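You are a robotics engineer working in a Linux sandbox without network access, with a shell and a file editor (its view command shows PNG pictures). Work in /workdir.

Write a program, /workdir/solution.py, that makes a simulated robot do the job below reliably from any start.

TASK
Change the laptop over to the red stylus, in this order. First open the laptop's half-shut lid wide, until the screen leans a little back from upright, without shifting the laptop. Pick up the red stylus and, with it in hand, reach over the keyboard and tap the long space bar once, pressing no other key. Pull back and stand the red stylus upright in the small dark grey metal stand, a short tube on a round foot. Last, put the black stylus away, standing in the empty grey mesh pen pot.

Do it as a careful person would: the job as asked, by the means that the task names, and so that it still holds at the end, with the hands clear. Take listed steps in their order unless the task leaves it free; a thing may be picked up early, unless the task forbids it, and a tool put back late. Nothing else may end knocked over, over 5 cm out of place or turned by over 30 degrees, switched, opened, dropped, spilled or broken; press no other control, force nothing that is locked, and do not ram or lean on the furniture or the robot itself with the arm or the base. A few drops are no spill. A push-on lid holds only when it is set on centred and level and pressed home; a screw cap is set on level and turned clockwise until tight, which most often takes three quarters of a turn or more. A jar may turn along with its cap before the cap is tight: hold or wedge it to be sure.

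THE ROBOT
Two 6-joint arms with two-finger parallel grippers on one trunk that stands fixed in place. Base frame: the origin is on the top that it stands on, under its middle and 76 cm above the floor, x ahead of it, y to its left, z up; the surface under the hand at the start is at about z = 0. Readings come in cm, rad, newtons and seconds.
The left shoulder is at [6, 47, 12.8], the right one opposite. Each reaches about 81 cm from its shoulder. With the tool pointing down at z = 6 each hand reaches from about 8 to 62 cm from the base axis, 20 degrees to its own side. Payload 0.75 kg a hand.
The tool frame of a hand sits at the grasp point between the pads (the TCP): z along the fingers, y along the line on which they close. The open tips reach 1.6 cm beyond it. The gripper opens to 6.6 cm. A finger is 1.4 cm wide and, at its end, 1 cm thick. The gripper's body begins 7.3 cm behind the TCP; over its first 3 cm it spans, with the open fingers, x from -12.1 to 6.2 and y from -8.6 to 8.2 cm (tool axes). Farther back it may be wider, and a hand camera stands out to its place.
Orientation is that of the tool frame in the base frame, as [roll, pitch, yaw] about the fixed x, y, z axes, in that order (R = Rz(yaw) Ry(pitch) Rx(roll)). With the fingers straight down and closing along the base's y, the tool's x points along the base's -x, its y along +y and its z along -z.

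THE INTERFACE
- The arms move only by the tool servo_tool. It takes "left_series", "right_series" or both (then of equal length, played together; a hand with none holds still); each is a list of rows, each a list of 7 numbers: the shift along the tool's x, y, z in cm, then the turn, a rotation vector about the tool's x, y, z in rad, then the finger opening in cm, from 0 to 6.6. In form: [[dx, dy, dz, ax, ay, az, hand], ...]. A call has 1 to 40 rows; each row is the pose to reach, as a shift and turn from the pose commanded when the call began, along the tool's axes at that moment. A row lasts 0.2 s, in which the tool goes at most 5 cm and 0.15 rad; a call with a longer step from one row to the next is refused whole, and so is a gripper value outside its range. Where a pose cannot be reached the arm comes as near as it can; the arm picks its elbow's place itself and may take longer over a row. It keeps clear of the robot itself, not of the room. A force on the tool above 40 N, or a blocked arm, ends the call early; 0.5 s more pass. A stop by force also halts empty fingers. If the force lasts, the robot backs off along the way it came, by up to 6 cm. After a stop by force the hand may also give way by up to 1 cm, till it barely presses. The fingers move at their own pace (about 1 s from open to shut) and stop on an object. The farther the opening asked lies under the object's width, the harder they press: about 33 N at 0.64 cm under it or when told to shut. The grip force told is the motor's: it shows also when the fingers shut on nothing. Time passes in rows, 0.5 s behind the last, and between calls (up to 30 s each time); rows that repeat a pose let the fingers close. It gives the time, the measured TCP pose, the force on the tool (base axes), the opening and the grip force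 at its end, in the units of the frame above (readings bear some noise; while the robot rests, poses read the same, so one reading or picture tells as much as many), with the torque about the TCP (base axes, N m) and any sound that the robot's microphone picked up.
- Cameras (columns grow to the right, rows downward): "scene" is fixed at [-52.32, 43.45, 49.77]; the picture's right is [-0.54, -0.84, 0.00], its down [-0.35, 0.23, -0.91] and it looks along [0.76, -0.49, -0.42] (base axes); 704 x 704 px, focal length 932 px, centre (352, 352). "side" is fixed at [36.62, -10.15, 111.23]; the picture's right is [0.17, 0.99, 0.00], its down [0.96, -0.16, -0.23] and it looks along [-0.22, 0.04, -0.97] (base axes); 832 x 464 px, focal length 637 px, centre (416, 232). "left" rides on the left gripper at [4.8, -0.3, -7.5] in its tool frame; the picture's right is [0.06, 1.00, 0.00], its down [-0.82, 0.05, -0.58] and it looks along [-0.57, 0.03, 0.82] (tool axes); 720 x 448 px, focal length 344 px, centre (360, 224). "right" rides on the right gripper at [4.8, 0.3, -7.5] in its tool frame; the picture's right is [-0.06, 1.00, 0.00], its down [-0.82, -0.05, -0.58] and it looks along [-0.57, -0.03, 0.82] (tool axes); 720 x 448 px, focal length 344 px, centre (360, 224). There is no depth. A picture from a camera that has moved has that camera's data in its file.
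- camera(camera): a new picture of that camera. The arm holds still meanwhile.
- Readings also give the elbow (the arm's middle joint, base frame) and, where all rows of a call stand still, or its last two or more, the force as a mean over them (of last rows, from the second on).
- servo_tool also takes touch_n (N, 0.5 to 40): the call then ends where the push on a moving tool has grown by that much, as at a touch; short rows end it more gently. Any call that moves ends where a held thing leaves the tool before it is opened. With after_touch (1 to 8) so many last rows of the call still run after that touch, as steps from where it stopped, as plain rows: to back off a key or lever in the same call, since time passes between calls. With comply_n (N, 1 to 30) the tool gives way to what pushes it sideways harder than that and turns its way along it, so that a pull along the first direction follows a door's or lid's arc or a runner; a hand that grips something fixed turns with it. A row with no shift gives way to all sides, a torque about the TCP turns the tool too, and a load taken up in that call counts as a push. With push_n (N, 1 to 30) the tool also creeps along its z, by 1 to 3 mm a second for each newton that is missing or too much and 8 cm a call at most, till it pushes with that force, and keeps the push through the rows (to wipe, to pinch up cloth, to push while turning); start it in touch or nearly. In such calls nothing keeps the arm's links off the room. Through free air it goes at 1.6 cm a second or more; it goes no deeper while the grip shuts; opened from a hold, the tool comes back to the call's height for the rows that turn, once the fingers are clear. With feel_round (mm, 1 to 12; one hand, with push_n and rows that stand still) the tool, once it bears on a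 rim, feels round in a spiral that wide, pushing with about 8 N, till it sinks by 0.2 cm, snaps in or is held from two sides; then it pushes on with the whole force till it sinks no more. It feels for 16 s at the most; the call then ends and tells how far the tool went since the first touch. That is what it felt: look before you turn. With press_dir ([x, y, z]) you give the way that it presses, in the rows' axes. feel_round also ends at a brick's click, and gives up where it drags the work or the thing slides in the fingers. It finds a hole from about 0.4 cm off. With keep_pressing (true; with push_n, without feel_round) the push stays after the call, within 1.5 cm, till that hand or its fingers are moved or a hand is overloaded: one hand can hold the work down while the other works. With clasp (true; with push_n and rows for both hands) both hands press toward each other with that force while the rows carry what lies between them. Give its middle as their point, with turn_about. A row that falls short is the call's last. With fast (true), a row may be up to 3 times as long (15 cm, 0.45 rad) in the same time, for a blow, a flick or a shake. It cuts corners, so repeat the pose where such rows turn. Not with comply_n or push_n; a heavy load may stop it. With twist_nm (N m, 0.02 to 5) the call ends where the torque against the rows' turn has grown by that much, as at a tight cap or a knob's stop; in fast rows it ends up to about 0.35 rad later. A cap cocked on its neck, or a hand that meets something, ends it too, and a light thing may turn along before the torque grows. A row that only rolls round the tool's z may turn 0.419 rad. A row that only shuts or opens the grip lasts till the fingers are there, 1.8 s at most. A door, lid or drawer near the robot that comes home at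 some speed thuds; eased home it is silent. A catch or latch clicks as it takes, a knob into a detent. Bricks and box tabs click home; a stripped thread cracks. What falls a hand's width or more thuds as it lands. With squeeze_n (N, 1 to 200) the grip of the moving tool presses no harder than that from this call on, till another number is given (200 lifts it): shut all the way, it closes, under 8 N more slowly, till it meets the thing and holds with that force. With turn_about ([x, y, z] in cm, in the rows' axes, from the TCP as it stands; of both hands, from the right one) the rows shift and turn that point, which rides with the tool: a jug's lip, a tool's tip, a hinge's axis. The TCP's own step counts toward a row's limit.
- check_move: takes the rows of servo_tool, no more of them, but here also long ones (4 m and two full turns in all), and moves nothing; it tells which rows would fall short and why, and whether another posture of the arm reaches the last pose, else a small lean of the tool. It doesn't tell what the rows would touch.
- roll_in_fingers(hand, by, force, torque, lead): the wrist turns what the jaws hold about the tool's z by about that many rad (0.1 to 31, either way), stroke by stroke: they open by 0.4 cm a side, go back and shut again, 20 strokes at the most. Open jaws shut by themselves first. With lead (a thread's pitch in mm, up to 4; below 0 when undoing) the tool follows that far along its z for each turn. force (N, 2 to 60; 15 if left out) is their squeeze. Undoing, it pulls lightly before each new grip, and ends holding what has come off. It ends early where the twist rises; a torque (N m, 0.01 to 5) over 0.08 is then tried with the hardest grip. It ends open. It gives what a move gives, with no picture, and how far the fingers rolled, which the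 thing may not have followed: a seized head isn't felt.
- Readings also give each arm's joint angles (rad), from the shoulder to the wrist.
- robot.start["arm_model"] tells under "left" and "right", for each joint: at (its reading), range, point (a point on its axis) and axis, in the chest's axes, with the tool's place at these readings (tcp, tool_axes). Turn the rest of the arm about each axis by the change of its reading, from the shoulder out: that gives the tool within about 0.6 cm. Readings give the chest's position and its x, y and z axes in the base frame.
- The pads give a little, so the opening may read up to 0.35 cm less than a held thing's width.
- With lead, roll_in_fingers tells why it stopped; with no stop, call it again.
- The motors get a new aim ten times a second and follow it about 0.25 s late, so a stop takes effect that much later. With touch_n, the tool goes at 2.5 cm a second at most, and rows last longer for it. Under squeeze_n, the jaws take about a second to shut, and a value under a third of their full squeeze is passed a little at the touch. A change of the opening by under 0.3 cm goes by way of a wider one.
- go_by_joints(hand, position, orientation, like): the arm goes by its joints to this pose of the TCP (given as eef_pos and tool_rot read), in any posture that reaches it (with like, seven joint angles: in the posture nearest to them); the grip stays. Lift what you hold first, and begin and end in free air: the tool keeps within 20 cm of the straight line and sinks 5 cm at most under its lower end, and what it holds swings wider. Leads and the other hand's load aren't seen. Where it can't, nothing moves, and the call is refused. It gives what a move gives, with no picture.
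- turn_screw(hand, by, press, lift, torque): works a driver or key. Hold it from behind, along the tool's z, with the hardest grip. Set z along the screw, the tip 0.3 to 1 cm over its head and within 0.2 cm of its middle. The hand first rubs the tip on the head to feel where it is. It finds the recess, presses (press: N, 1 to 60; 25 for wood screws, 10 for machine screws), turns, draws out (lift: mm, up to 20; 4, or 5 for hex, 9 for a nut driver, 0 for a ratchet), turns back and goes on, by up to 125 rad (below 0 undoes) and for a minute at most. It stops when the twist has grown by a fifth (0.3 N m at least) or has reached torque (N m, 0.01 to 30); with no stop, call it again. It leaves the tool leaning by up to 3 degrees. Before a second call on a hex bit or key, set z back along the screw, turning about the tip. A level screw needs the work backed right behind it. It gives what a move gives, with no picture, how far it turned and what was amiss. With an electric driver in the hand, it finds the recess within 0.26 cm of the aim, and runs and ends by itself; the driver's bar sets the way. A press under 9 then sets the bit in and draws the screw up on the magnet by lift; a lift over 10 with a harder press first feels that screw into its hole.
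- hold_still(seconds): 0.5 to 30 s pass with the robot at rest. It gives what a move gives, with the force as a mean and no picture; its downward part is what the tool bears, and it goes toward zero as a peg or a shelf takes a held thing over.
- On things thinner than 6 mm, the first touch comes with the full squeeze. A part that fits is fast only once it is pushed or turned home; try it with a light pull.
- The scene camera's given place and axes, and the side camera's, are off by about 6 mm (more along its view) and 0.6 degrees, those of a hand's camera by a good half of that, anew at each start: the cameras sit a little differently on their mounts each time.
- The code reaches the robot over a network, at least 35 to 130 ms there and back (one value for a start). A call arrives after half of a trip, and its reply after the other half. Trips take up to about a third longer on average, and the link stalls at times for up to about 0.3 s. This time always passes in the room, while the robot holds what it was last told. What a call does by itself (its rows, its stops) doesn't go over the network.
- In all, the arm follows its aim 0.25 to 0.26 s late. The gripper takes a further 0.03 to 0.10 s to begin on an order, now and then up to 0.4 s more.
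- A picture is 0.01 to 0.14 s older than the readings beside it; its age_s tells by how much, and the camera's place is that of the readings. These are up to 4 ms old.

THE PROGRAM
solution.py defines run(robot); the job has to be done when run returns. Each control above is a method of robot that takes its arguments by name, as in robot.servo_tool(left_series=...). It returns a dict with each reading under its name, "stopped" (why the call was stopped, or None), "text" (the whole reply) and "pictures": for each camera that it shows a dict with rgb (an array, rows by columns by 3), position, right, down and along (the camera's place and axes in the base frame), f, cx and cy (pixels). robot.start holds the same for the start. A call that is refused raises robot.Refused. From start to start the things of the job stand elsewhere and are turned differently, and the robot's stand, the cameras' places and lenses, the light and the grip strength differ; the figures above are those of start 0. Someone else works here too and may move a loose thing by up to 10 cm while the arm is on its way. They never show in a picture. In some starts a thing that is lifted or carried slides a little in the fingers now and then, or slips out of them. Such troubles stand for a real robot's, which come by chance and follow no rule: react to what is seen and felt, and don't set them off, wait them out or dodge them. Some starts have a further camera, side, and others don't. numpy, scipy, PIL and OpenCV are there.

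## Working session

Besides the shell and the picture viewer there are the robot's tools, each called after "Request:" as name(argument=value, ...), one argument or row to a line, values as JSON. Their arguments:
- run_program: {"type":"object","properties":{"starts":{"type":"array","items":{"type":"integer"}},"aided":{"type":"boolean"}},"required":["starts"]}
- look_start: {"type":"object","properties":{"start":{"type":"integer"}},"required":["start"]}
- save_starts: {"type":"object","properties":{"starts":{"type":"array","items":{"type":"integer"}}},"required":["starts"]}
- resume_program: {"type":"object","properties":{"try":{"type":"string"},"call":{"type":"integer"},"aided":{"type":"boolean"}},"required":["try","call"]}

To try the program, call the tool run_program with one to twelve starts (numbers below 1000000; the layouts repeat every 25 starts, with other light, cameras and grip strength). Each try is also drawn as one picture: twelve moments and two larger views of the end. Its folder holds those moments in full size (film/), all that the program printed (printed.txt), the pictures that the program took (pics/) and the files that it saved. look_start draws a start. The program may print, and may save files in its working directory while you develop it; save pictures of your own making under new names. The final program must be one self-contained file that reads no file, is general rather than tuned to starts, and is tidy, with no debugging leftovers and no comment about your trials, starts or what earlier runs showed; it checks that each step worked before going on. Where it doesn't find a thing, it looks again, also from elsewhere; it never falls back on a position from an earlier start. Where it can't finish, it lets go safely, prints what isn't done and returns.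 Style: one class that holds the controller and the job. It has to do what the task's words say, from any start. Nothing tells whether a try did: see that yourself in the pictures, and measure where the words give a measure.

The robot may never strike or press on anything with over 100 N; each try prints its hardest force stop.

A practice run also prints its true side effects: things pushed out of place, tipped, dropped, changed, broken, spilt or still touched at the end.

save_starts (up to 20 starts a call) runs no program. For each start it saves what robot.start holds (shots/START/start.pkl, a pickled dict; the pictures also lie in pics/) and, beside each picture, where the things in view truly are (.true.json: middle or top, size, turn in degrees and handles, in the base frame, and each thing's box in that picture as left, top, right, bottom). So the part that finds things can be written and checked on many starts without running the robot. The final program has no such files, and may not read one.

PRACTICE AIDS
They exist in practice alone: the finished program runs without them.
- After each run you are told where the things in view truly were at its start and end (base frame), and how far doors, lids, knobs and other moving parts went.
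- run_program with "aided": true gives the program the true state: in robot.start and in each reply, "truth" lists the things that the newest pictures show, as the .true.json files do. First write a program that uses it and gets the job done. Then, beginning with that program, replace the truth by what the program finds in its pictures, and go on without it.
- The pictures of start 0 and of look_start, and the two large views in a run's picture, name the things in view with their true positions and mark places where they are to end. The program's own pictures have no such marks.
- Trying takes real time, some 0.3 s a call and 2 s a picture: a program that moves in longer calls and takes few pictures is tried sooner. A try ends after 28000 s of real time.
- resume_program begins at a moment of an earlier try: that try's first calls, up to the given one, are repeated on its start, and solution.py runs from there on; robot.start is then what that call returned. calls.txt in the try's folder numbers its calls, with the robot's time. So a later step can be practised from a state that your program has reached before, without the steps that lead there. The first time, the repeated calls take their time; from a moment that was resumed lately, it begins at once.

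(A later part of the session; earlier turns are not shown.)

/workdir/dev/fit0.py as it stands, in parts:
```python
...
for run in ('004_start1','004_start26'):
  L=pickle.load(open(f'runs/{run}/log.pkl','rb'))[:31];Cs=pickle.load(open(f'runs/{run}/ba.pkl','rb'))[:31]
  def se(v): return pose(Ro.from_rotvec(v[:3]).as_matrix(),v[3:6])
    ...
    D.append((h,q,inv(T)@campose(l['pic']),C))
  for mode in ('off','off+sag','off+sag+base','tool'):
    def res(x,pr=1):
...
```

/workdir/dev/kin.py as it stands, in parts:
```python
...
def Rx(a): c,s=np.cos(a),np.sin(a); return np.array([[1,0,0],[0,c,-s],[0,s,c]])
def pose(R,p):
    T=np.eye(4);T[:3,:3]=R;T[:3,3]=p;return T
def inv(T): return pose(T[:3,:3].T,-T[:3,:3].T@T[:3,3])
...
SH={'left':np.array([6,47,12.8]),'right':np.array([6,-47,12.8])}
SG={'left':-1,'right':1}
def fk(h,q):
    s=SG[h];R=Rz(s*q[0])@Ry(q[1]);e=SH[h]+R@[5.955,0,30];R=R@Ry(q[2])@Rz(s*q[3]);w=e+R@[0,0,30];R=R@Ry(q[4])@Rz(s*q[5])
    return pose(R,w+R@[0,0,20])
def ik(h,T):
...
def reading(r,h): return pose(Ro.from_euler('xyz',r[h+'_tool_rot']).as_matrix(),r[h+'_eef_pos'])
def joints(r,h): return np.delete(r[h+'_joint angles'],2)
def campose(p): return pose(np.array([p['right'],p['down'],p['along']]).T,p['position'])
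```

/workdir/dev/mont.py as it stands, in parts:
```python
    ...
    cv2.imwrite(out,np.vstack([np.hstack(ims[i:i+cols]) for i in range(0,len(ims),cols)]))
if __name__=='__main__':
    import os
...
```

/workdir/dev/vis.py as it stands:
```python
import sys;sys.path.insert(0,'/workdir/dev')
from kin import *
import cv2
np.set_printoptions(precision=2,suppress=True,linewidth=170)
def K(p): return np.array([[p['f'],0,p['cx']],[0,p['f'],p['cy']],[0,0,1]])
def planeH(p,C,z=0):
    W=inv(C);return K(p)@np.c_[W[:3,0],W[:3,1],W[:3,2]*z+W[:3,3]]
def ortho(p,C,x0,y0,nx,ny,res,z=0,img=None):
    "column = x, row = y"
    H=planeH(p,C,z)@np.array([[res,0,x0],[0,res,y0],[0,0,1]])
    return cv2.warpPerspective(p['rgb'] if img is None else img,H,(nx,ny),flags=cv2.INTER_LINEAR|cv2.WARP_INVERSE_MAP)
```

```bash
cd /workdir; cat > dev/cal.py <<'E'
from vis import *
def se(v): return pose(Ro.from_rotvec(v[:3]).as_matrix(),v[3:6])
FING=np.ones((448,720),np.uint8);cv2.fillPoly(FING,[np.array([[0,165],[262,115],[275,200],[185,448],[0,448]]),np.array([[720,165],[455,115],[445,200],[540,448],[720,448]])],0)
def gnd(p,C,uv,z=0):
    r=np.c_[(uv-[p['cx'],p['cy']])/p['f'],np.ones(len(uv))]@C[:3,:3].T
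    return C[:3,3]+r*((z-C[2,3])/r[:,2:])
def wood(rgb):
    f=cv2.GaussianBlur(rgb,(0,0),1).astype(np.float32)+2
    m=(f[...,2]/f[...,0]<0.42)&(f[...,1]/f[...,0]<0.75)&(f[...,1]/f[...,0]>0.28)&(f[...,0]>50)
    return cv2.morphologyEx(m.astype(np.uint8),cv2.MORPH_CLOSE,np.ones((3,3),np.uint8))
sift=cv2.SIFT_create(2500,contrastThreshold=0.015,edgeThreshold=20)
def feats(p,C,RES=0.1):
    X0,Y0,NX,NY=-12,-55,800,1100
    m=wood(p['rgb'])&FING
    g=np.log(p['rgb'][...,:2].astype(np.float32).sum(2)+10)
    o=ortho(p,C,X0,Y0,NX,NY,RES,img=g);om=ortho(p,C,X0,Y0,NX,NY,RES,img=m)
    yy,xx=np.ogrid[:NY,:NX];dx=X0+xx*RES-C[0,3];dy=Y0+yy*RES-C[1,3]
    om[(dx*C[0,2]+dy*C[1,2]-C[2,3]*C[2,2]<1)|(dx**2+dy**2>(1.8*C[2,3])**2)]=0
    om=cv2.erode(om,np.ones((5,5),np.uint8));w=om.astype(np.float32)
    hp=(o-cv2.blur(o*w,(41,41))/(cv2.blur(w,(41,41))+1e-3))*w
    u=np.clip(128+hp*500,0,255).astype(np.uint8)
    kp=sift.detect(u,cv2.erode(om,np.ones((9,9),np.uint8)))
    seen={}
    for k in kp: k.angle=0;seen[k.pt]=k
    if len(seen)<20: return None
    kp,de=sift.compute(u,list(seen.values()))
    xy=np.array([k.pt for k in kp]).reshape(-1,2)*RES+[X0,Y0]
    uv=np.c_[xy,np.ones(len(xy))]@planeH(p,C).T;uv=uv[:,:2]/uv[:,2:]
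    return xy.astype(np.float32),uv,de/512
def match(a,b,rad=9):
    if a is None or b is None: return None
    S=a[2]@b[2].T
    S[(abs(a[0][:,None,0]-b[0][None,:,0])>rad)|(abs(a[0][:,None,1]-b[0][None,:,1])>rad)]=0
    ib=S.argmax(1);r=np.arange(len(S));s=S[r,ib];S[r,ib]=0;ok=((1-s)<0.6*(1-S.max(1)))&(s>0.8)
    ia=r[ok];ib=ib[ok]
    if len(ia)<15: return None
    H,inl=cv2.findHomography(a[0][ia],b[0][ib],cv2.RANSAC,0.2)
    if H is None or inl.sum()<15: return None
    k=np.where(inl.ravel())[0];k=np.random.default_rng(0).permutation(k)[:60]
    return a[1][ia[k]],b[1][ib[k]]
def solve(P,M,model,sg,x,its=12,sig=0.5):
    for it in range(its):
        Cs=model(x);D=np.zeros((len(P),6,len(x)))
        for k in range(len(x)):
            y=x.copy();y[k]+=1e-5;Cy=model(y);dR=Cy[:,:3,:3]@Cs[:,:3,:3].transpose(0,2,1)
            D[:,:3,k]=np.c_[dR[:,2,1],dR[:,0,2],dR[:,1,0]]/1e-5;D[:,3:,k]=(Cy[:,:3,3]-Cs[:,:3,3])/1e-5
        A=np.diag(1/sg**2);b=-x/sg**2;E=[]
        for i,j,ua,ub in M:
            G=[];Js=[]
            for n,u in ((i,ua),(j,ub)):
                g=gnd(P[n],Cs[n],u);v=g-Cs[n][:3,3];z=0*v[:,0];o=z+1
                dv=np.array([[z,v[:,2],-v[:,1],o,z,z],[-v[:,2],z,v[:,0],z,o,z],[v[:,1],-v[:,0],z,z,z,o]]).transpose(2,0,1)
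                Js.append((dv[:,:2]-(v[:,:2]/v[:,2:])[:,:,None]*dv[:,2:])@D[n]);G.append(g)
                G.append((v**2).sum(1)/abs(v[:,2])/P[n]['f'])
            s=np.hypot(G[1],G[3])[:,None];r=(G[0]-G[2])[:,:2]/s;J=(Js[0]-Js[1])/s[:,:,None]
            J=J-r[:,:,None]*((D[i][5]+D[j][5])/(Cs[i][2,3]+Cs[j][2,3]))
            w=1/(1+(r**2).sum(1)/max(1,40*.5**it)**2)/sig**2;J=J.reshape(-1,len(x));w=np.repeat(w,2)
            A+=J.T@(J*w[:,None]);b-=J.T@(w*r.ravel());E.append(np.median(np.linalg.norm(r,axis=1)))
        x=x+np.linalg.solve(A,b)
    return x,np.array(E),A
if __name__=='__main__':
  for run in sys.argv[1:]:
    t=time.time()
    L=pickle.load(open(f'runs/{run}/log.pkl','rb'))[:-3];P=[l['pic'] for l in L];C0=np.array([campose(p) for p in P])
    F=[feats(p,C) for p,C in zip(P,C0)];M=[]
    for i in range(len(L)):
        for j in range(i):
            m=match(F[i],F[j])
            if m: M.append((i,j,*m))
    def free(x):
        x=x.reshape(-1,6);d=np.tile(np.eye(4),(len(x),1,1));d[:,:3,:3]=Ro.from_rotvec(x[:,:3]).as_matrix();d[:,:3,3]=x[:,3:];return C0@d
    x,E,A=solve(P,M,free,np.tile([.1,.1,.1,1,1,1],len(P)),np.zeros(6*len(P)))
    print(run,len(M),np.median(E),E.max(),time.time()-t,[sum(i in m[:2] for m in M) for i in range(len(L))])
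    pickle.dump(free(x),open(f'runs/{run}/ba.pkl','wb'));pickle.dump(M,open(f'runs/{run}/m.pkl','wb'))
E
python3 dev/cal.py 005_start9 005_start17 005_start24
sed -i "s/for run in .*/for run in sys.argv[1:]:/; s/\[:31\];Cs/[:-3];Cs/; s/,'tool'):/):/; s/'off+sag',//" dev/fit0.py; python3 dev/fit0.py 005_start9 005_start17 005_start24
python3 - <<'E'
import sys;sys.path.insert(0,'dev')
from vis import *
H=pickle.load(open('runs/005_start9/hy.pkl','rb'))
for blk in (0,3):
  q0=H[blk*29][1]
  for n,(h,q,T,j,f) in enumerate(H[blk*29:blk*29+29]):
    qr=min(ik(h,T),key=lambda a:np.linalg.norm(a-j))
    if n in (0,1,2,3,4,6,7,8,9,10,11,12,14,18,19,20,22,24,26,27,28): print(h[0],round((q-q0)[0]/.004),np.round((qr-q)*1000).astype(int),np.round(f))
  print(q0)
E
```

```text
005_start9 284 0.48692051841547296 41.028722682949635 34.854610204696655 [24, 24, 21, 24, 18, 23, 23, 24, 25, 23, 21, 18, 19, 23, 25, 22, 25, 19, 23, 23, 24, 25, 18, 20, 15, 19]
005_start17 268 0.2935441732364263 45.021504945237346 32.07093000411987 [20, 24, 23, 24, 18, 24, 23, 23, 24, 21, 19, 17, 19, 22, 24, 23, 24, 17, 24, 23, 23, 21, 20, 17, 19]
005_start24 270 0.32212415215737467 18.637354174631383 31.174914360046387 [24, 24, 24, 22, 15, 24, 22, 22, 24, 22, 20, 18, 19, 22, 24, 24, 24, 19, 24, 23, 23, 22, 20, 16, 19]
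005_start9 off rms [0.1  0.08 0.09 0.04 0.04 0.04] gauge [-1.11  0.8   0.6  -3.09]
    dq [ 0.75 -0.04  0.4  -2.86  0.59 -2.09] tool [0.12 0.15 0.08] [0.07 0.09 0.18] sag [ 0. -0.  0.] base [-0.  0.  0.] [ 0. -0. -0.]
    dq [-0.5  -0.14 -0.14  2.25  0.41  0.41] tool [0.03 0.04 0.02] [-0.64 -0.01  0.94] sag [0. 0. 0.] base [0. 0. 0.] [0. 0. 0.]
005_start9 off+sag+base rms [0.07 0.06 0.06 0.02 0.02 0.02] gauge [-0.97  0.81  0.47 -3.23]
    dq [ 0.65  0.01  0.35 -2.7   0.63 -1.99] tool [0.13 0.14 0.08] [0.08 0.1  0.17] sag [ 0.07 -0.07 -0.01] base [ 0.03 -0.22 -0.06] [-0.02 -0.04 -0.08]
    dq [-0.36 -0.24 -0.07  2.02  0.58  0.35] tool [ 0.   -0.    0.01] [-0.61  0.03  0.8 ] sag [ 0.04 -0.14 -0.06] base [ 0.18  0.23 -0.03] [ 0.02  0.04 -0.29]
005_start17 off rms [0.07 0.06 0.07 0.04 0.05 0.04] gauge [ 0.79 -0.5   0.25  1.82]
    dq [-1.44 -0.34  0.48  2.01  1.8   1.53] tool [-0.03  0.31 -0.06] [ 0.19 -0.01 -0.12] sag [ 0. -0. -0.] base [0. 0. 0.] [-0.  0. -0.]
    dq [ 1.09  0.08 -0.03 -1.2  -1.22 -1.12] tool [ 0.22  0.33 -0.04] [0.4  0.38 0.22] sag [0. 0. 0.] base [0. 0. 0.] [0. 0. 0.]
005_start17 off+sag+base rms [0.04 0.05 0.03 0.03 0.03 0.02] gauge [ 0.6  -0.51  0.32  1.83]
    dq [-1.14  0.01  0.43  1.9   1.76  1.52] tool [-0.01  0.3  -0.06] [ 0.19 -0.03 -0.08] sag [-0.02 -0.13  0.05] base [-0.15  0.06  0.1 ] [0.04 0.13 0.07]
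    dq [ 0.95  0.34 -0.54 -1.03 -1.   -1.03] tool [ 0.21  0.31 -0.04] [0.45 0.38 0.11] sag [ 0.01  0.04 -0.05] base [-0.05 -0.21  0.09] [-0.04 -0.13 -0.23]
005_start24 off rms [0.1  0.09 0.11 0.06 0.07 0.06] gauge [ 0.8  -0.13 -0.37  0.83]
    dq [-0.88 -0.52  0.05  2.89 -0.67  2.25] tool [ 0.06  0.18 -0.09] [-0.46  0.17  0.55] sag [-0. -0. -0.] base [-0. -0. -0.] [-0. -0.  0.]
    dq [ 0.46 -0.21  0.25 -1.25 -0.45 -0.51] tool [-0.11 -0.11 -0.02] [ 0.34 -0.15  0.08] sag [0. 0. 0.] base [0. 0. 0.] [0. 0. 0.]
005_start24 off+sag+base rms [0.03 0.04 0.04 0.02 0.03 0.02] gauge [ 0.58  0.01 -0.23  0.76]
    dq [-0.69 -0.38 -0.22  2.45 -0.62  2.13] tool [ 0.12  0.18 -0.09] [-0.43  0.1   0.51] sag [ 0.04 -0.05  0.07] base [-0.22  0.5   0.06] [ 0.02  0.09 -0.09]
    dq [ 0.34  0.08 -0.41 -1.23 -0.16 -0.45] tool [-0.15 -0.14 -0.02] [ 0.41 -0.13 -0.05] sag [ 0.02 -0.05 -0.09] base [-0.09  0.01  0.03] [-0.02 -0.09 -0.3 ]
l 0 [ 2 35 -2 -7 10  3] [ 4. -9. -1.]
l 1 [-2 26  5 -8  5  0] [ 3. -4. -1.]
l 2 [ -5  18  10 -10   6   7] [-3.  5. -4.]
l 3 [ -1  10  14 -24   0  17] [-4.  8. -2.]
l 4 [-1  3 14 -9 -5  6] [-7. 11. -1.]
l 6 [ -3   1  20   7  -8 -13] [-6. 11. -1.]
l 5 [  1   9   9 -17   2  14] [-3.  7. -2.]
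l 4 [ 3 17  3 -8  7  8] [ 0. -2.  0.]
l 3 [  1  25   2  14   7 -13] [ 4. -9.  3.]
l 2 [ 2 33 -1  1  8  0] [  7. -11.  -1.]
l 1 [ 3 38 -5 -7 12 11] [  7. -12.  -1.]
l 0 [ 3 36  0  5  6 -5] [  6. -13.   1.]
l -2 [-1 38 -4  9 11 -6] [  7. -13.  -1.]
l -6 [  5  36  -1 -13   3  12] [  8. -12.  -1.]
l -5 [ 0 27  5  6  2 -9] [ 0. -4. -3.]
l -4 [ -5  19  10   4  -1 -17] [-1.  2. -2.]
l -2 [ -1   4  12 -14  -5  13] [-6. 10. -2.]
l 0 [-4  3 13  4  0 -9] [-5. 10. -0.]
l 8 [-3  2 16 -4 -6 -4] [-6. 10. -2.]
l -8 [ 4 34 -1 -1  9  7] [  6. -12.  -0.]
l 0 [ -3   1  14 -13  -3  11] [-7. 10. -1.]
[1.09 0.03 1.92 0.79 0.36 2.2 ]
r 0 [-2 23  1  5 -1  3] [ 3. 11. -0.]
r 1 [-2 15  7  2  1 -2] [ 1.  1. -3.]
r 2 [ 1  7 12 -7 -1  1] [ 1. -4. -4.]
r 3 [-3  0 17 -4 -4  0] [ -2. -11.  -3.]
r 4 [ 1 -1 17 -4 -1  8] [ -1. -11.  -4.]
r 6 [ 0 -1 16 -4 -3  5] [ -2. -12.  -4.]
r 5 [ 2  7 10  3  4 -2] [-2. -3. -2.]
r 4 [ 2 15  3  5  7  2] [1. 5. 0.]
r 3 [ 1 23 -2  3  9 -2] [ 3. 11.  1.]
r 2 [ 1 26 -1  2  1  1] [ 2. 13.  2.]
r 1 [-1 27 -7 11 10 -9] [ 3. 12.  1.]
r 0 [-1 24 -2 11  5 -5] [ 2. 13.  2.]
r -2 [ 3 24 -3  3  5 -3] [ 2. 13.  2.]
r -6 [ 0 23 -1  7  3  2] [ 2. 13.  2.]
r -5 [-3 15  5  2  0 -2] [ 2.  3. -3.]
r -4 [-2  7 11 -2 -1 -7] [ 2. -1. -3.]
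r -2 [ -3  -3  15  10   0 -12] [ -3. -10.  -5.]
r 0 [-2 -3 15  7  1 -9] [ -4. -10.  -5.]
r 8 [-3 -3 15  1 -1 -9] [ -2. -11.  -4.]
r -8 [ 7 22 -5  1 14  5] [ 2. 13.  2.]
r 0 [-3 -6 19 -4 -5 -2] [ -1. -11.  -4.]
[ 1.29 -0.31  2.28 -0.4   0.64  0.68]
```

```bash
cd /workdir; python3 - <<'E'
import sys;sys.path.insert(0,'dev')
from vis import *
np.set_printoptions(precision=4)
for run in ('005_start9','005_start17'):
 L=pickle.load(open(f'runs/{run}/log.pkl','rb'))
 for h in SH:
  def v(T): return np.r_[np.degrees(Ro.from_matrix(T[:3,:3]).as_rotvec()),T[:3,3]]
  X=[inv(reading(l['r'],h))@campose(l['pic']) for l in L if l['hand']==h]
  print(h,'X',np.mean([v(x) for x in X],0),'sd',np.std([v(inv(X[0])@x) for x in X],0))
  X=[inv(fk(h,joints(l['r'],h)))@campose(l['pic']) for l in L if l['hand']==h]
  print('  joints',np.std([v(inv(X[0])@x) for x in X],0))
  X=[inv(fk(h,joints(l['r'],h)))@reading(l['r'],h) for l in L if l['hand']==h]
  print('  j-vs-read',np.mean([v(x) for x in X],0),np.std([v(x) for x in X],0))
E
cat > dev/fit1.py <<'E'
from cal import *
XM={'left':pose(np.array([[0.06,1,0],[-0.82,0.05,-0.58],[-0.57,0.03,0.82]]).T,[4.8,-.3,-7.5])}
def fkb(h,q,p):
    s=SG[h];q=q+p[:6];n=len(q)
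    def R(ax,a): return Ro.from_rotvec(np.outer(a,ax)).as_matrix()
    Z,Y=[0,0,1],[0,1,0]
    B=Ro.from_rotvec([p[12],p[13],0]).as_matrix()
    r=B@R(Z,s*q[:,0])@Rx(p[20])@R(Y,q[:,1]);e=SH[h]+p[14:17]+r@[5.955,p[19],30+p[17]];r=r@Rx(p[21])@R(Y,q[:,2])@Rx(p[22])@R(Z,s*q[:,3]);w=e+r@[p[24],0,30+p[18]];r=r@Rx(p[23])@R(Y,q[:,4])@R(Z,s*q[:,5])
    T=np.tile(np.eye(4),(n,1,1));T[:,:3,:3]=r;T[:,:3,3]=w+r@[0,0,20];return T@se(p[6:12])
for run in sys.argv[1:]:
    L=pickle.load(open(f'runs/{run}/log.pkl','rb'))[:-3];P=[l['pic'] for l in L];M=pickle.load(open(f'runs/{run}/m.pkl','rb'))
    D={}
    for h in SH:
        l=[l for l in L if l['hand']==h];X=np.mean([inv(reading(a['r'],h))@campose(a['pic']) for a in l],0);X[:3,:3]=Ro.from_matrix(X[:3,:3]).as_matrix()
        D[h]=(np.array([min(ik(h,campose(a['pic'])@inv(X)),key=lambda q:np.linalg.norm(q-joints(a['r'],h))) for a in l]),X)
    def model(x): return np.concatenate([fkb(h,D[h][0],p)@D[h][1] for h,p in zip(SH,x.reshape(2,-1))])
    for name,b,bp,l,t in (('off',1e-6,1e-6,1e-6,1e-6),('base',.005,.15,1e-6,1e-6),('link',1e-6,1e-6,.15,1e-6),('twist',1e-6,1e-6,1e-6,.005),('all',.005,.15,.15,.005)):
        sg=np.tile(np.r_[[.05]*6,[.005]*3,[.4]*3,[b]*2,[bp]*3,[l]*3,[t]*4,l],2)
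        x,E,A=solve(P,M,model,sg,np.zeros(50),sig=1.5)
        print(run,name,'%.3f'%np.median(E),x.reshape(2,-1)[:,9:12].ravel())
        if name=='all':
            for p in x.reshape(2,-1): print('   ',np.degrees(p[:6]),np.degrees(p[12:14]),p[14:17],p[17:20],np.degrees(p[20:24]),p[24:])
    pickle.dump(model(x),open(f'runs/{run}/kin.pkl','wb'))
    C=model(x);print('stylus etc check')
E
python3 dev/fit1.py 005_start9 005_start17 005_start24
```

```text
left X [-28.0638 -26.4502  83.6028   4.7929  -0.2945  -7.4489] sd [0.0317 0.0295 0.0338 0.0602 0.0583 0.0286]
  joints [0.046  0.0727 0.0512 0.0635 0.0677 0.0412]
  j-vs-read [ 0.0005 -0.0681 -0.0557 -0.0136  0.0034 -0.0315] [0.0561 0.0573 0.073  0.0326 0.0286 0.0269]
right X [-26.8681 -28.5273  90.1799   4.8047   0.2799  -7.5171] sd [0.0365 0.0386 0.0329 0.0294 0.0514 0.0314]
  joints [0.0435 0.0641 0.0417 0.0341 0.0522 0.0316]
  j-vs-read [ 0.0067 -0.0609  0.0609 -0.0126 -0.0169 -0.0247] [0.0683 0.0482 0.047  0.0282 0.0266 0.0258]
left X [-28.1075 -26.4301  83.7751   4.7887  -0.2934  -7.4513] sd [0.0495 0.067  0.0379 0.0626 0.0675 0.0387]
  joints [0.053  0.052  0.0424 0.0649 0.0643 0.0431]
  j-vs-read [ 0.0368 -0.0768 -0.0342 -0.017  -0.0047 -0.025 ] [0.068  0.0535 0.0539 0.0263 0.0278 0.033 ]
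right X [-26.8478 -28.5539  90.2706   4.7878   0.2754  -7.511 ] sd [0.0692 0.0791 0.0702 0.0367 0.0616 0.0435]
  joints [0.0607 0.0899 0.1087 0.0286 0.0744 0.0559]
  j-vs-read [-0.0208 -0.0508  0.0517 -0.0067  0.0022 -0.0221] [0.0431 0.0593 0.0586 0.0356 0.026  0.0238]
005_start9 off 0.355 [ 0.08  0.08  0.18 -0.64  0.05  0.91]
005_start9 base 0.300 [ 0.09  0.09  0.21 -0.62  0.02  0.9 ]
005_start9 link 0.331 [ 0.08  0.1   0.18 -0.63  0.04  0.91]
005_start9 twist 0.335 [ 0.08  0.09  0.19 -0.63  0.05  0.92]
005_start9 all 0.296 [ 0.09  0.09  0.2  -0.63  0.02  0.88]
    [ 0.75  0.21  0.1  -2.68  0.66 -2.  ] [ 0.12 -0.22] [-0.    0.03 -0.02] [-0.   -0.01  0.01] [ 0.02 -0.01  0.02 -0.  ] [-0.]
    [-0.48 -0.08 -0.25  2.06  0.52  0.35] [0.22 0.23] [ 0.   -0.03 -0.16] [-0.04 -0.03  0.03] [-0.01 -0.04 -0.04  0.  ] [-0.]
stylus etc check
005_start17 off 0.383 [ 0.18 -0.04 -0.1   0.44  0.4   0.13]
005_start17 base 0.357 [ 0.21 -0.03 -0.05  0.47  0.38  0.13]
005_start17 link 0.357 [ 0.19 -0.03 -0.1   0.45  0.38  0.1 ]
005_start17 twist 0.369 [ 0.19 -0.05 -0.1   0.45  0.4   0.13]
005_start17 all 0.319 [ 0.19 -0.02 -0.09  0.45  0.38  0.12]
    [-1.25 -0.09  0.35  1.88  1.74  1.59] [-0.17  0.14] [0.   0.07 0.14] [-0.11 -0.01  0.01] [ 0.08 -0.07 -0.14  0.1 ] [0.04]
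    [ 1.1   0.41 -0.51 -1.05 -1.06 -1.07] [-0.06 -0.11] [-0.   -0.07 -0.09] [-0.08 -0.05 -0.12] [-0.07  0.09 -0.03  0.02] [0.03]
stylus etc check
005_start24 off 0.411 [-0.45  0.08  0.52  0.36 -0.1   0.03]
005_start24 base 0.297 [-0.43  0.1   0.51  0.38 -0.13  0.02]
005_start24 link 0.378 [-0.45  0.09  0.51  0.37 -0.12  0.02]
005_start24 twist 0.372 [-0.44  0.06  0.53  0.38 -0.1   0.03]
005_start24 all 0.283 [-0.44  0.09  0.5   0.38 -0.14 -0.  ]
    [-0.72 -0.25 -0.3   2.44 -0.59  2.23] [-0.24  0.38] [ 0.    0.08 -0.07] [-0.06 -0.02  0.03] [-0.02 -0.08 -0.07  0.01] [0.01]
    [ 0.41  0.12 -0.49 -1.28 -0.2  -0.47] [-0.08  0.17] [-0.   -0.08 -0.2 ] [-0.04 -0.04  0.04] [-0.03 -0.02  0.02 -0.03] [-0.01]
stylus etc check
```

```bash
cd /workdir; cat > dev/fit2.py <<'E'
from cal import *
from scipy.optimize import least_squares
import importlib
def fkb(h,q,p):
    s=SG[h];q=q+p[:6];n=len(q)
    def R(ax,a): return Ro.from_rotvec(np.outer(a,ax)).as_matrix()
    Z,Y=[0,0,1],[0,1,0]
    B=Ro.from_rotvec([p[12],p[13],0]).as_matrix()
    r=B@R(Z,s*q[:,0])@R(Y,q[:,1]);e=SH[h]+p[14:17]+r@[5.955,0,30];r=r@R(Y,q[:,2])@R(Z,s*q[:,3]);w=e+r@[0,0,30];r=r@R(Y,q[:,4])@R(Z,s*q[:,5])
    T=np.tile(np.eye(4),(n,1,1));T[:,:3,:3]=r;T[:,:3,3]=w+r@[0,0,20];return T
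out=[]
for run in ['005_start9','005_start17','005_start24']:
    LL=pickle.load(open(f'runs/{run}/log.pkl','rb'));L=LL[:-3];P=[l['pic'] for l in L];M=pickle.load(open(f'runs/{run}/m.pkl','rb'))
    D={}
    for h in SH:
        l=[l for l in L if l['hand']==h];X=np.mean([inv(reading(a['r'],h))@campose(a['pic']) for a in l],0);X[:3,:3]=Ro.from_matrix(X[:3,:3]).as_matrix()
        D[h]=(np.array([min(ik(h,campose(a['pic'])@inv(X)),key=lambda q:np.linalg.norm(q-joints(a['r'],h))) for a in l]),X)
    def mount(h,p): X=D[h][1];return pose(Ro.from_rotvec(p[6:9]).as_matrix()@X[:3,:3],X[:3,3]+p[9:12])
    def model(x): return np.concatenate([fkb(h,D[h][0],p)@mount(h,p) for h,p in zip(SH,x.reshape(2,-1))])
    sg=np.tile(np.r_[[.05]*6,[.004]*3,[.4]*3,[.004]*2,[.1]*3],2)
    x,E,A=solve(P,M,model,sg,np.zeros(34),sig=1.5)
    px=dict(zip(SH,x.reshape(2,-1)))
    for h in SH:
        g=np.array([l['pic']['rgb'][...,0] for l in L if l['hand']==h]);g=np.percentile(g,75,axis=0).astype(np.float32)
        out.append((run,h,g,mount(h,px[h]),np.mean([l['r'][h+'_width'] for l in L])))
    if run=='005_start17':
        ims=[]
        for l in LL[-3:]:
            C=fkb('right',joints(l['r'],'right')[None],px['right'])[0]@mount('right',px['right']);T=fkb('left',joints(l['r'],'left')[None],px['left'])[0]
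            # orthographic-like view in the tool plane
            ax=0 if len(ims)!=1 else 1
            W=inv(C)@T;H=K(l['pic'])@np.c_[W[:3,ax],W[:3,2],W[:3,3]]@np.array([[1/20,0,-15],[0,1/20,-28],[0,0,1]])
            im=cv2.warpPerspective(l['pic']['rgb'][...,::-1],H,(600,620),flags=cv2.INTER_CUBIC|cv2.WARP_INVERSE_MAP);im=(255*(im/255.)**.55).astype(np.uint8)
            for a in range(-15,16,5): cv2.line(im,((a+15)*20,0),((a+15)*20,620),(255,255,0),1);cv2.putText(im,str(a),((a+15)*20,12),0,.4,(255,0,0))
            for a in range(-25,3,5): cv2.line(im,(0,(a+28)*20),(600,(a+28)*20),(255,255,0),1);cv2.putText(im,str(a),(0,(a+28)*20),0,.4,(255,0,0))
            ims.append(im);print(inv(W)[:3,3])
        cv2.imwrite('/tmp/a.png',np.hstack(ims))
pickle.dump(out,open('/tmp/fing.pkl','wb'))
cv2.imwrite('/tmp/b.png',np.vstack([cv2.resize((255*(o[2][100:260,190:560]/255)**.6).astype(np.uint8),None,fx=2.5,fy=2.5,interpolation=cv2.INTER_CUBIC) for o in out[2:3]]))
E
python3 dev/fit2.py
```

```text
[  2.43 -39.87  -1.04]
[-39.64  -2.69  -1.13]
[-2.6  39.61 -0.99]
```

View /tmp/a.png

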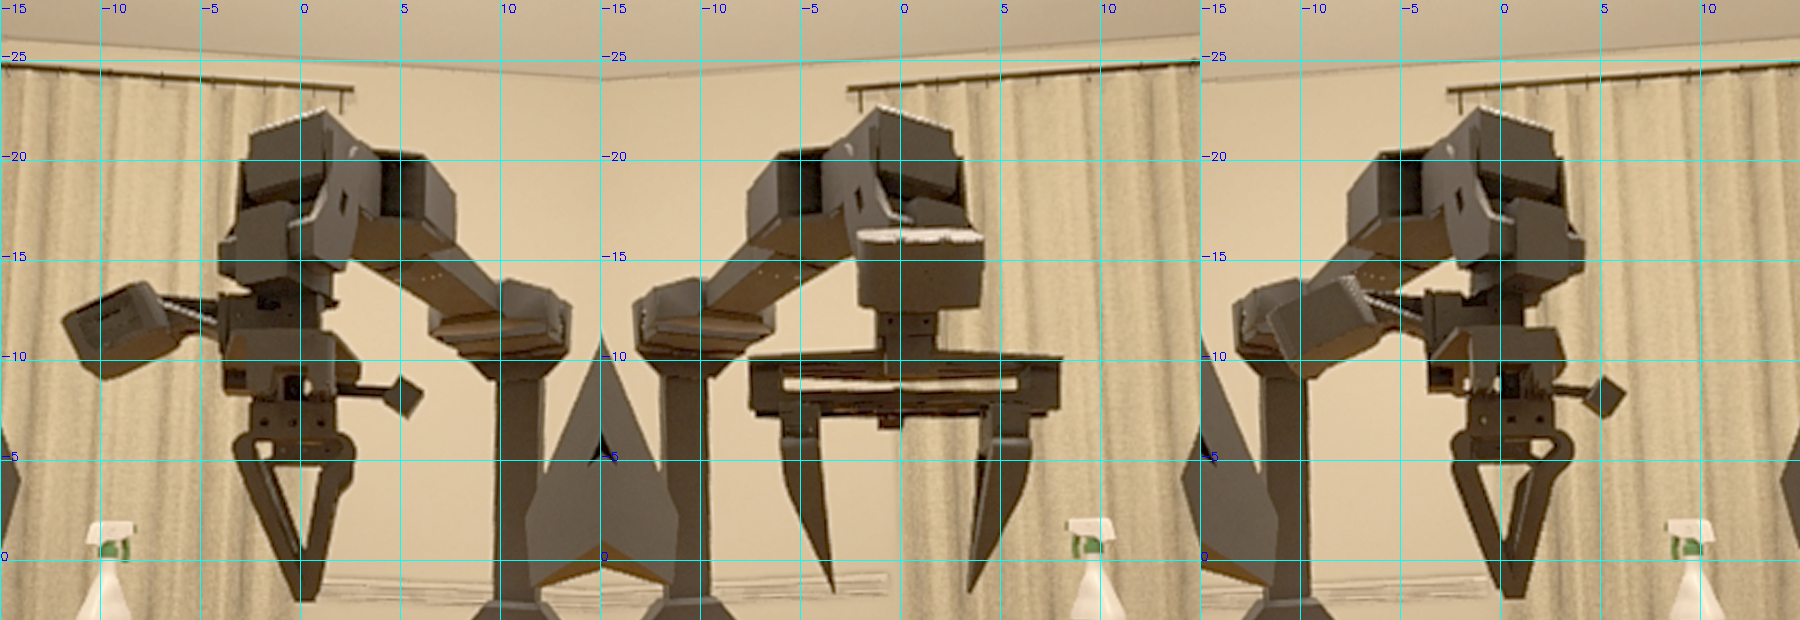

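View /tmp/b.png

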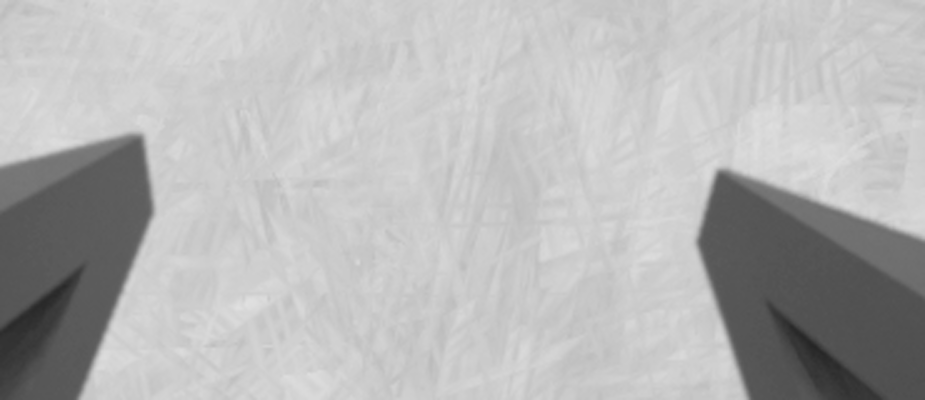

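```bash
cd /workdir; cat > dev/fing.py <<'E'
from cal import *
from scipy.ndimage import map_coordinates
def corners(g):
    g=cv2.GaussianBlur(g,(0,0),0.7)
    dark=np.median(g[330:420,30:100]);bright=np.median(g[20:100]);m=(g<(dark+bright)/2*0.95).astype(np.uint8)
    out=[]
    n,lab=cv2.connectedComponents(m)
    for seed,s in (((400,60),1),((400,660),-1)):
        c=max(cv2.findContours((lab==lab[seed]).astype(np.uint8),cv2.RETR_EXTERNAL,cv2.CHAIN_APPROX_NONE)[0],key=len)[:,0].astype(float)
        a=c[np.argmax(c@[s*.55,-.83])];b=c[np.argmax(c@[s*.99,.14])]
        out+=[a,b]
    return np.array(out)
for run,h,g,X,w in pickle.load(open('/tmp/fing.pkl','rb')):
    c=corners(g);r=np.c_[(c+.5-[360,224])/343.5,np.ones(4)]@X[:3,:3].T
    y=np.array([-1,-1,1,1])*w/2
    P=X[:3,3]+r*((y-X[1,3])/r[:,1])[:,None]
    Q=X[:3,3]+r*((1.6-X[2,3])/r[:,2])[:,None]
    print(run,h,round(w,2),P[:,[0,2]].ravel(),'|',Q[:,:2].ravel())
E
python3 dev/fing.py
```

```text
005_start9 left 6.61 [  0.84   1.55  -0.16   1.56   5.22 -11.23   6.95 -10.15] | [  0.82  -3.32  -0.18  -3.32   4.11  -7.96  -1.48 -10.88]
005_start9 right 6.62 [ 0.77  1.62 -0.2   1.62  0.91  1.4  -0.09  1.47] | [ 0.77 -3.3  -0.19 -3.3   0.83  3.38 -0.16  3.36]
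005_start17 left 6.62 [  0.86   1.56  -0.19   1.6    5.3  -11.71   7.15 -10.55] | [  0.84  -3.32  -0.19  -3.31   4.22  -8.28  -1.65 -11.33]
005_start17 right 6.58 [  5.62 -11.99   7.94 -10.54   5.17 -10.35   6.67  -9.21] | [  4.48   8.51  -2.55  12.14   5.44  -7.27  -1.96 -12.34]
005_start24 left 6.59 [ 0.83  1.58 -0.18  1.52  0.83  1.49 -0.16  1.54] | [ 0.82 -3.3  -0.22 -3.32  0.78  3.34 -0.19  3.32]
005_start24 right 6.59 [  5.58 -11.39   7.4  -10.23   0.9    1.4   -0.17   1.5 ] | [ 4.4   8.14 -2.02 11.51  0.8   3.37 -0.23  3.33]
```

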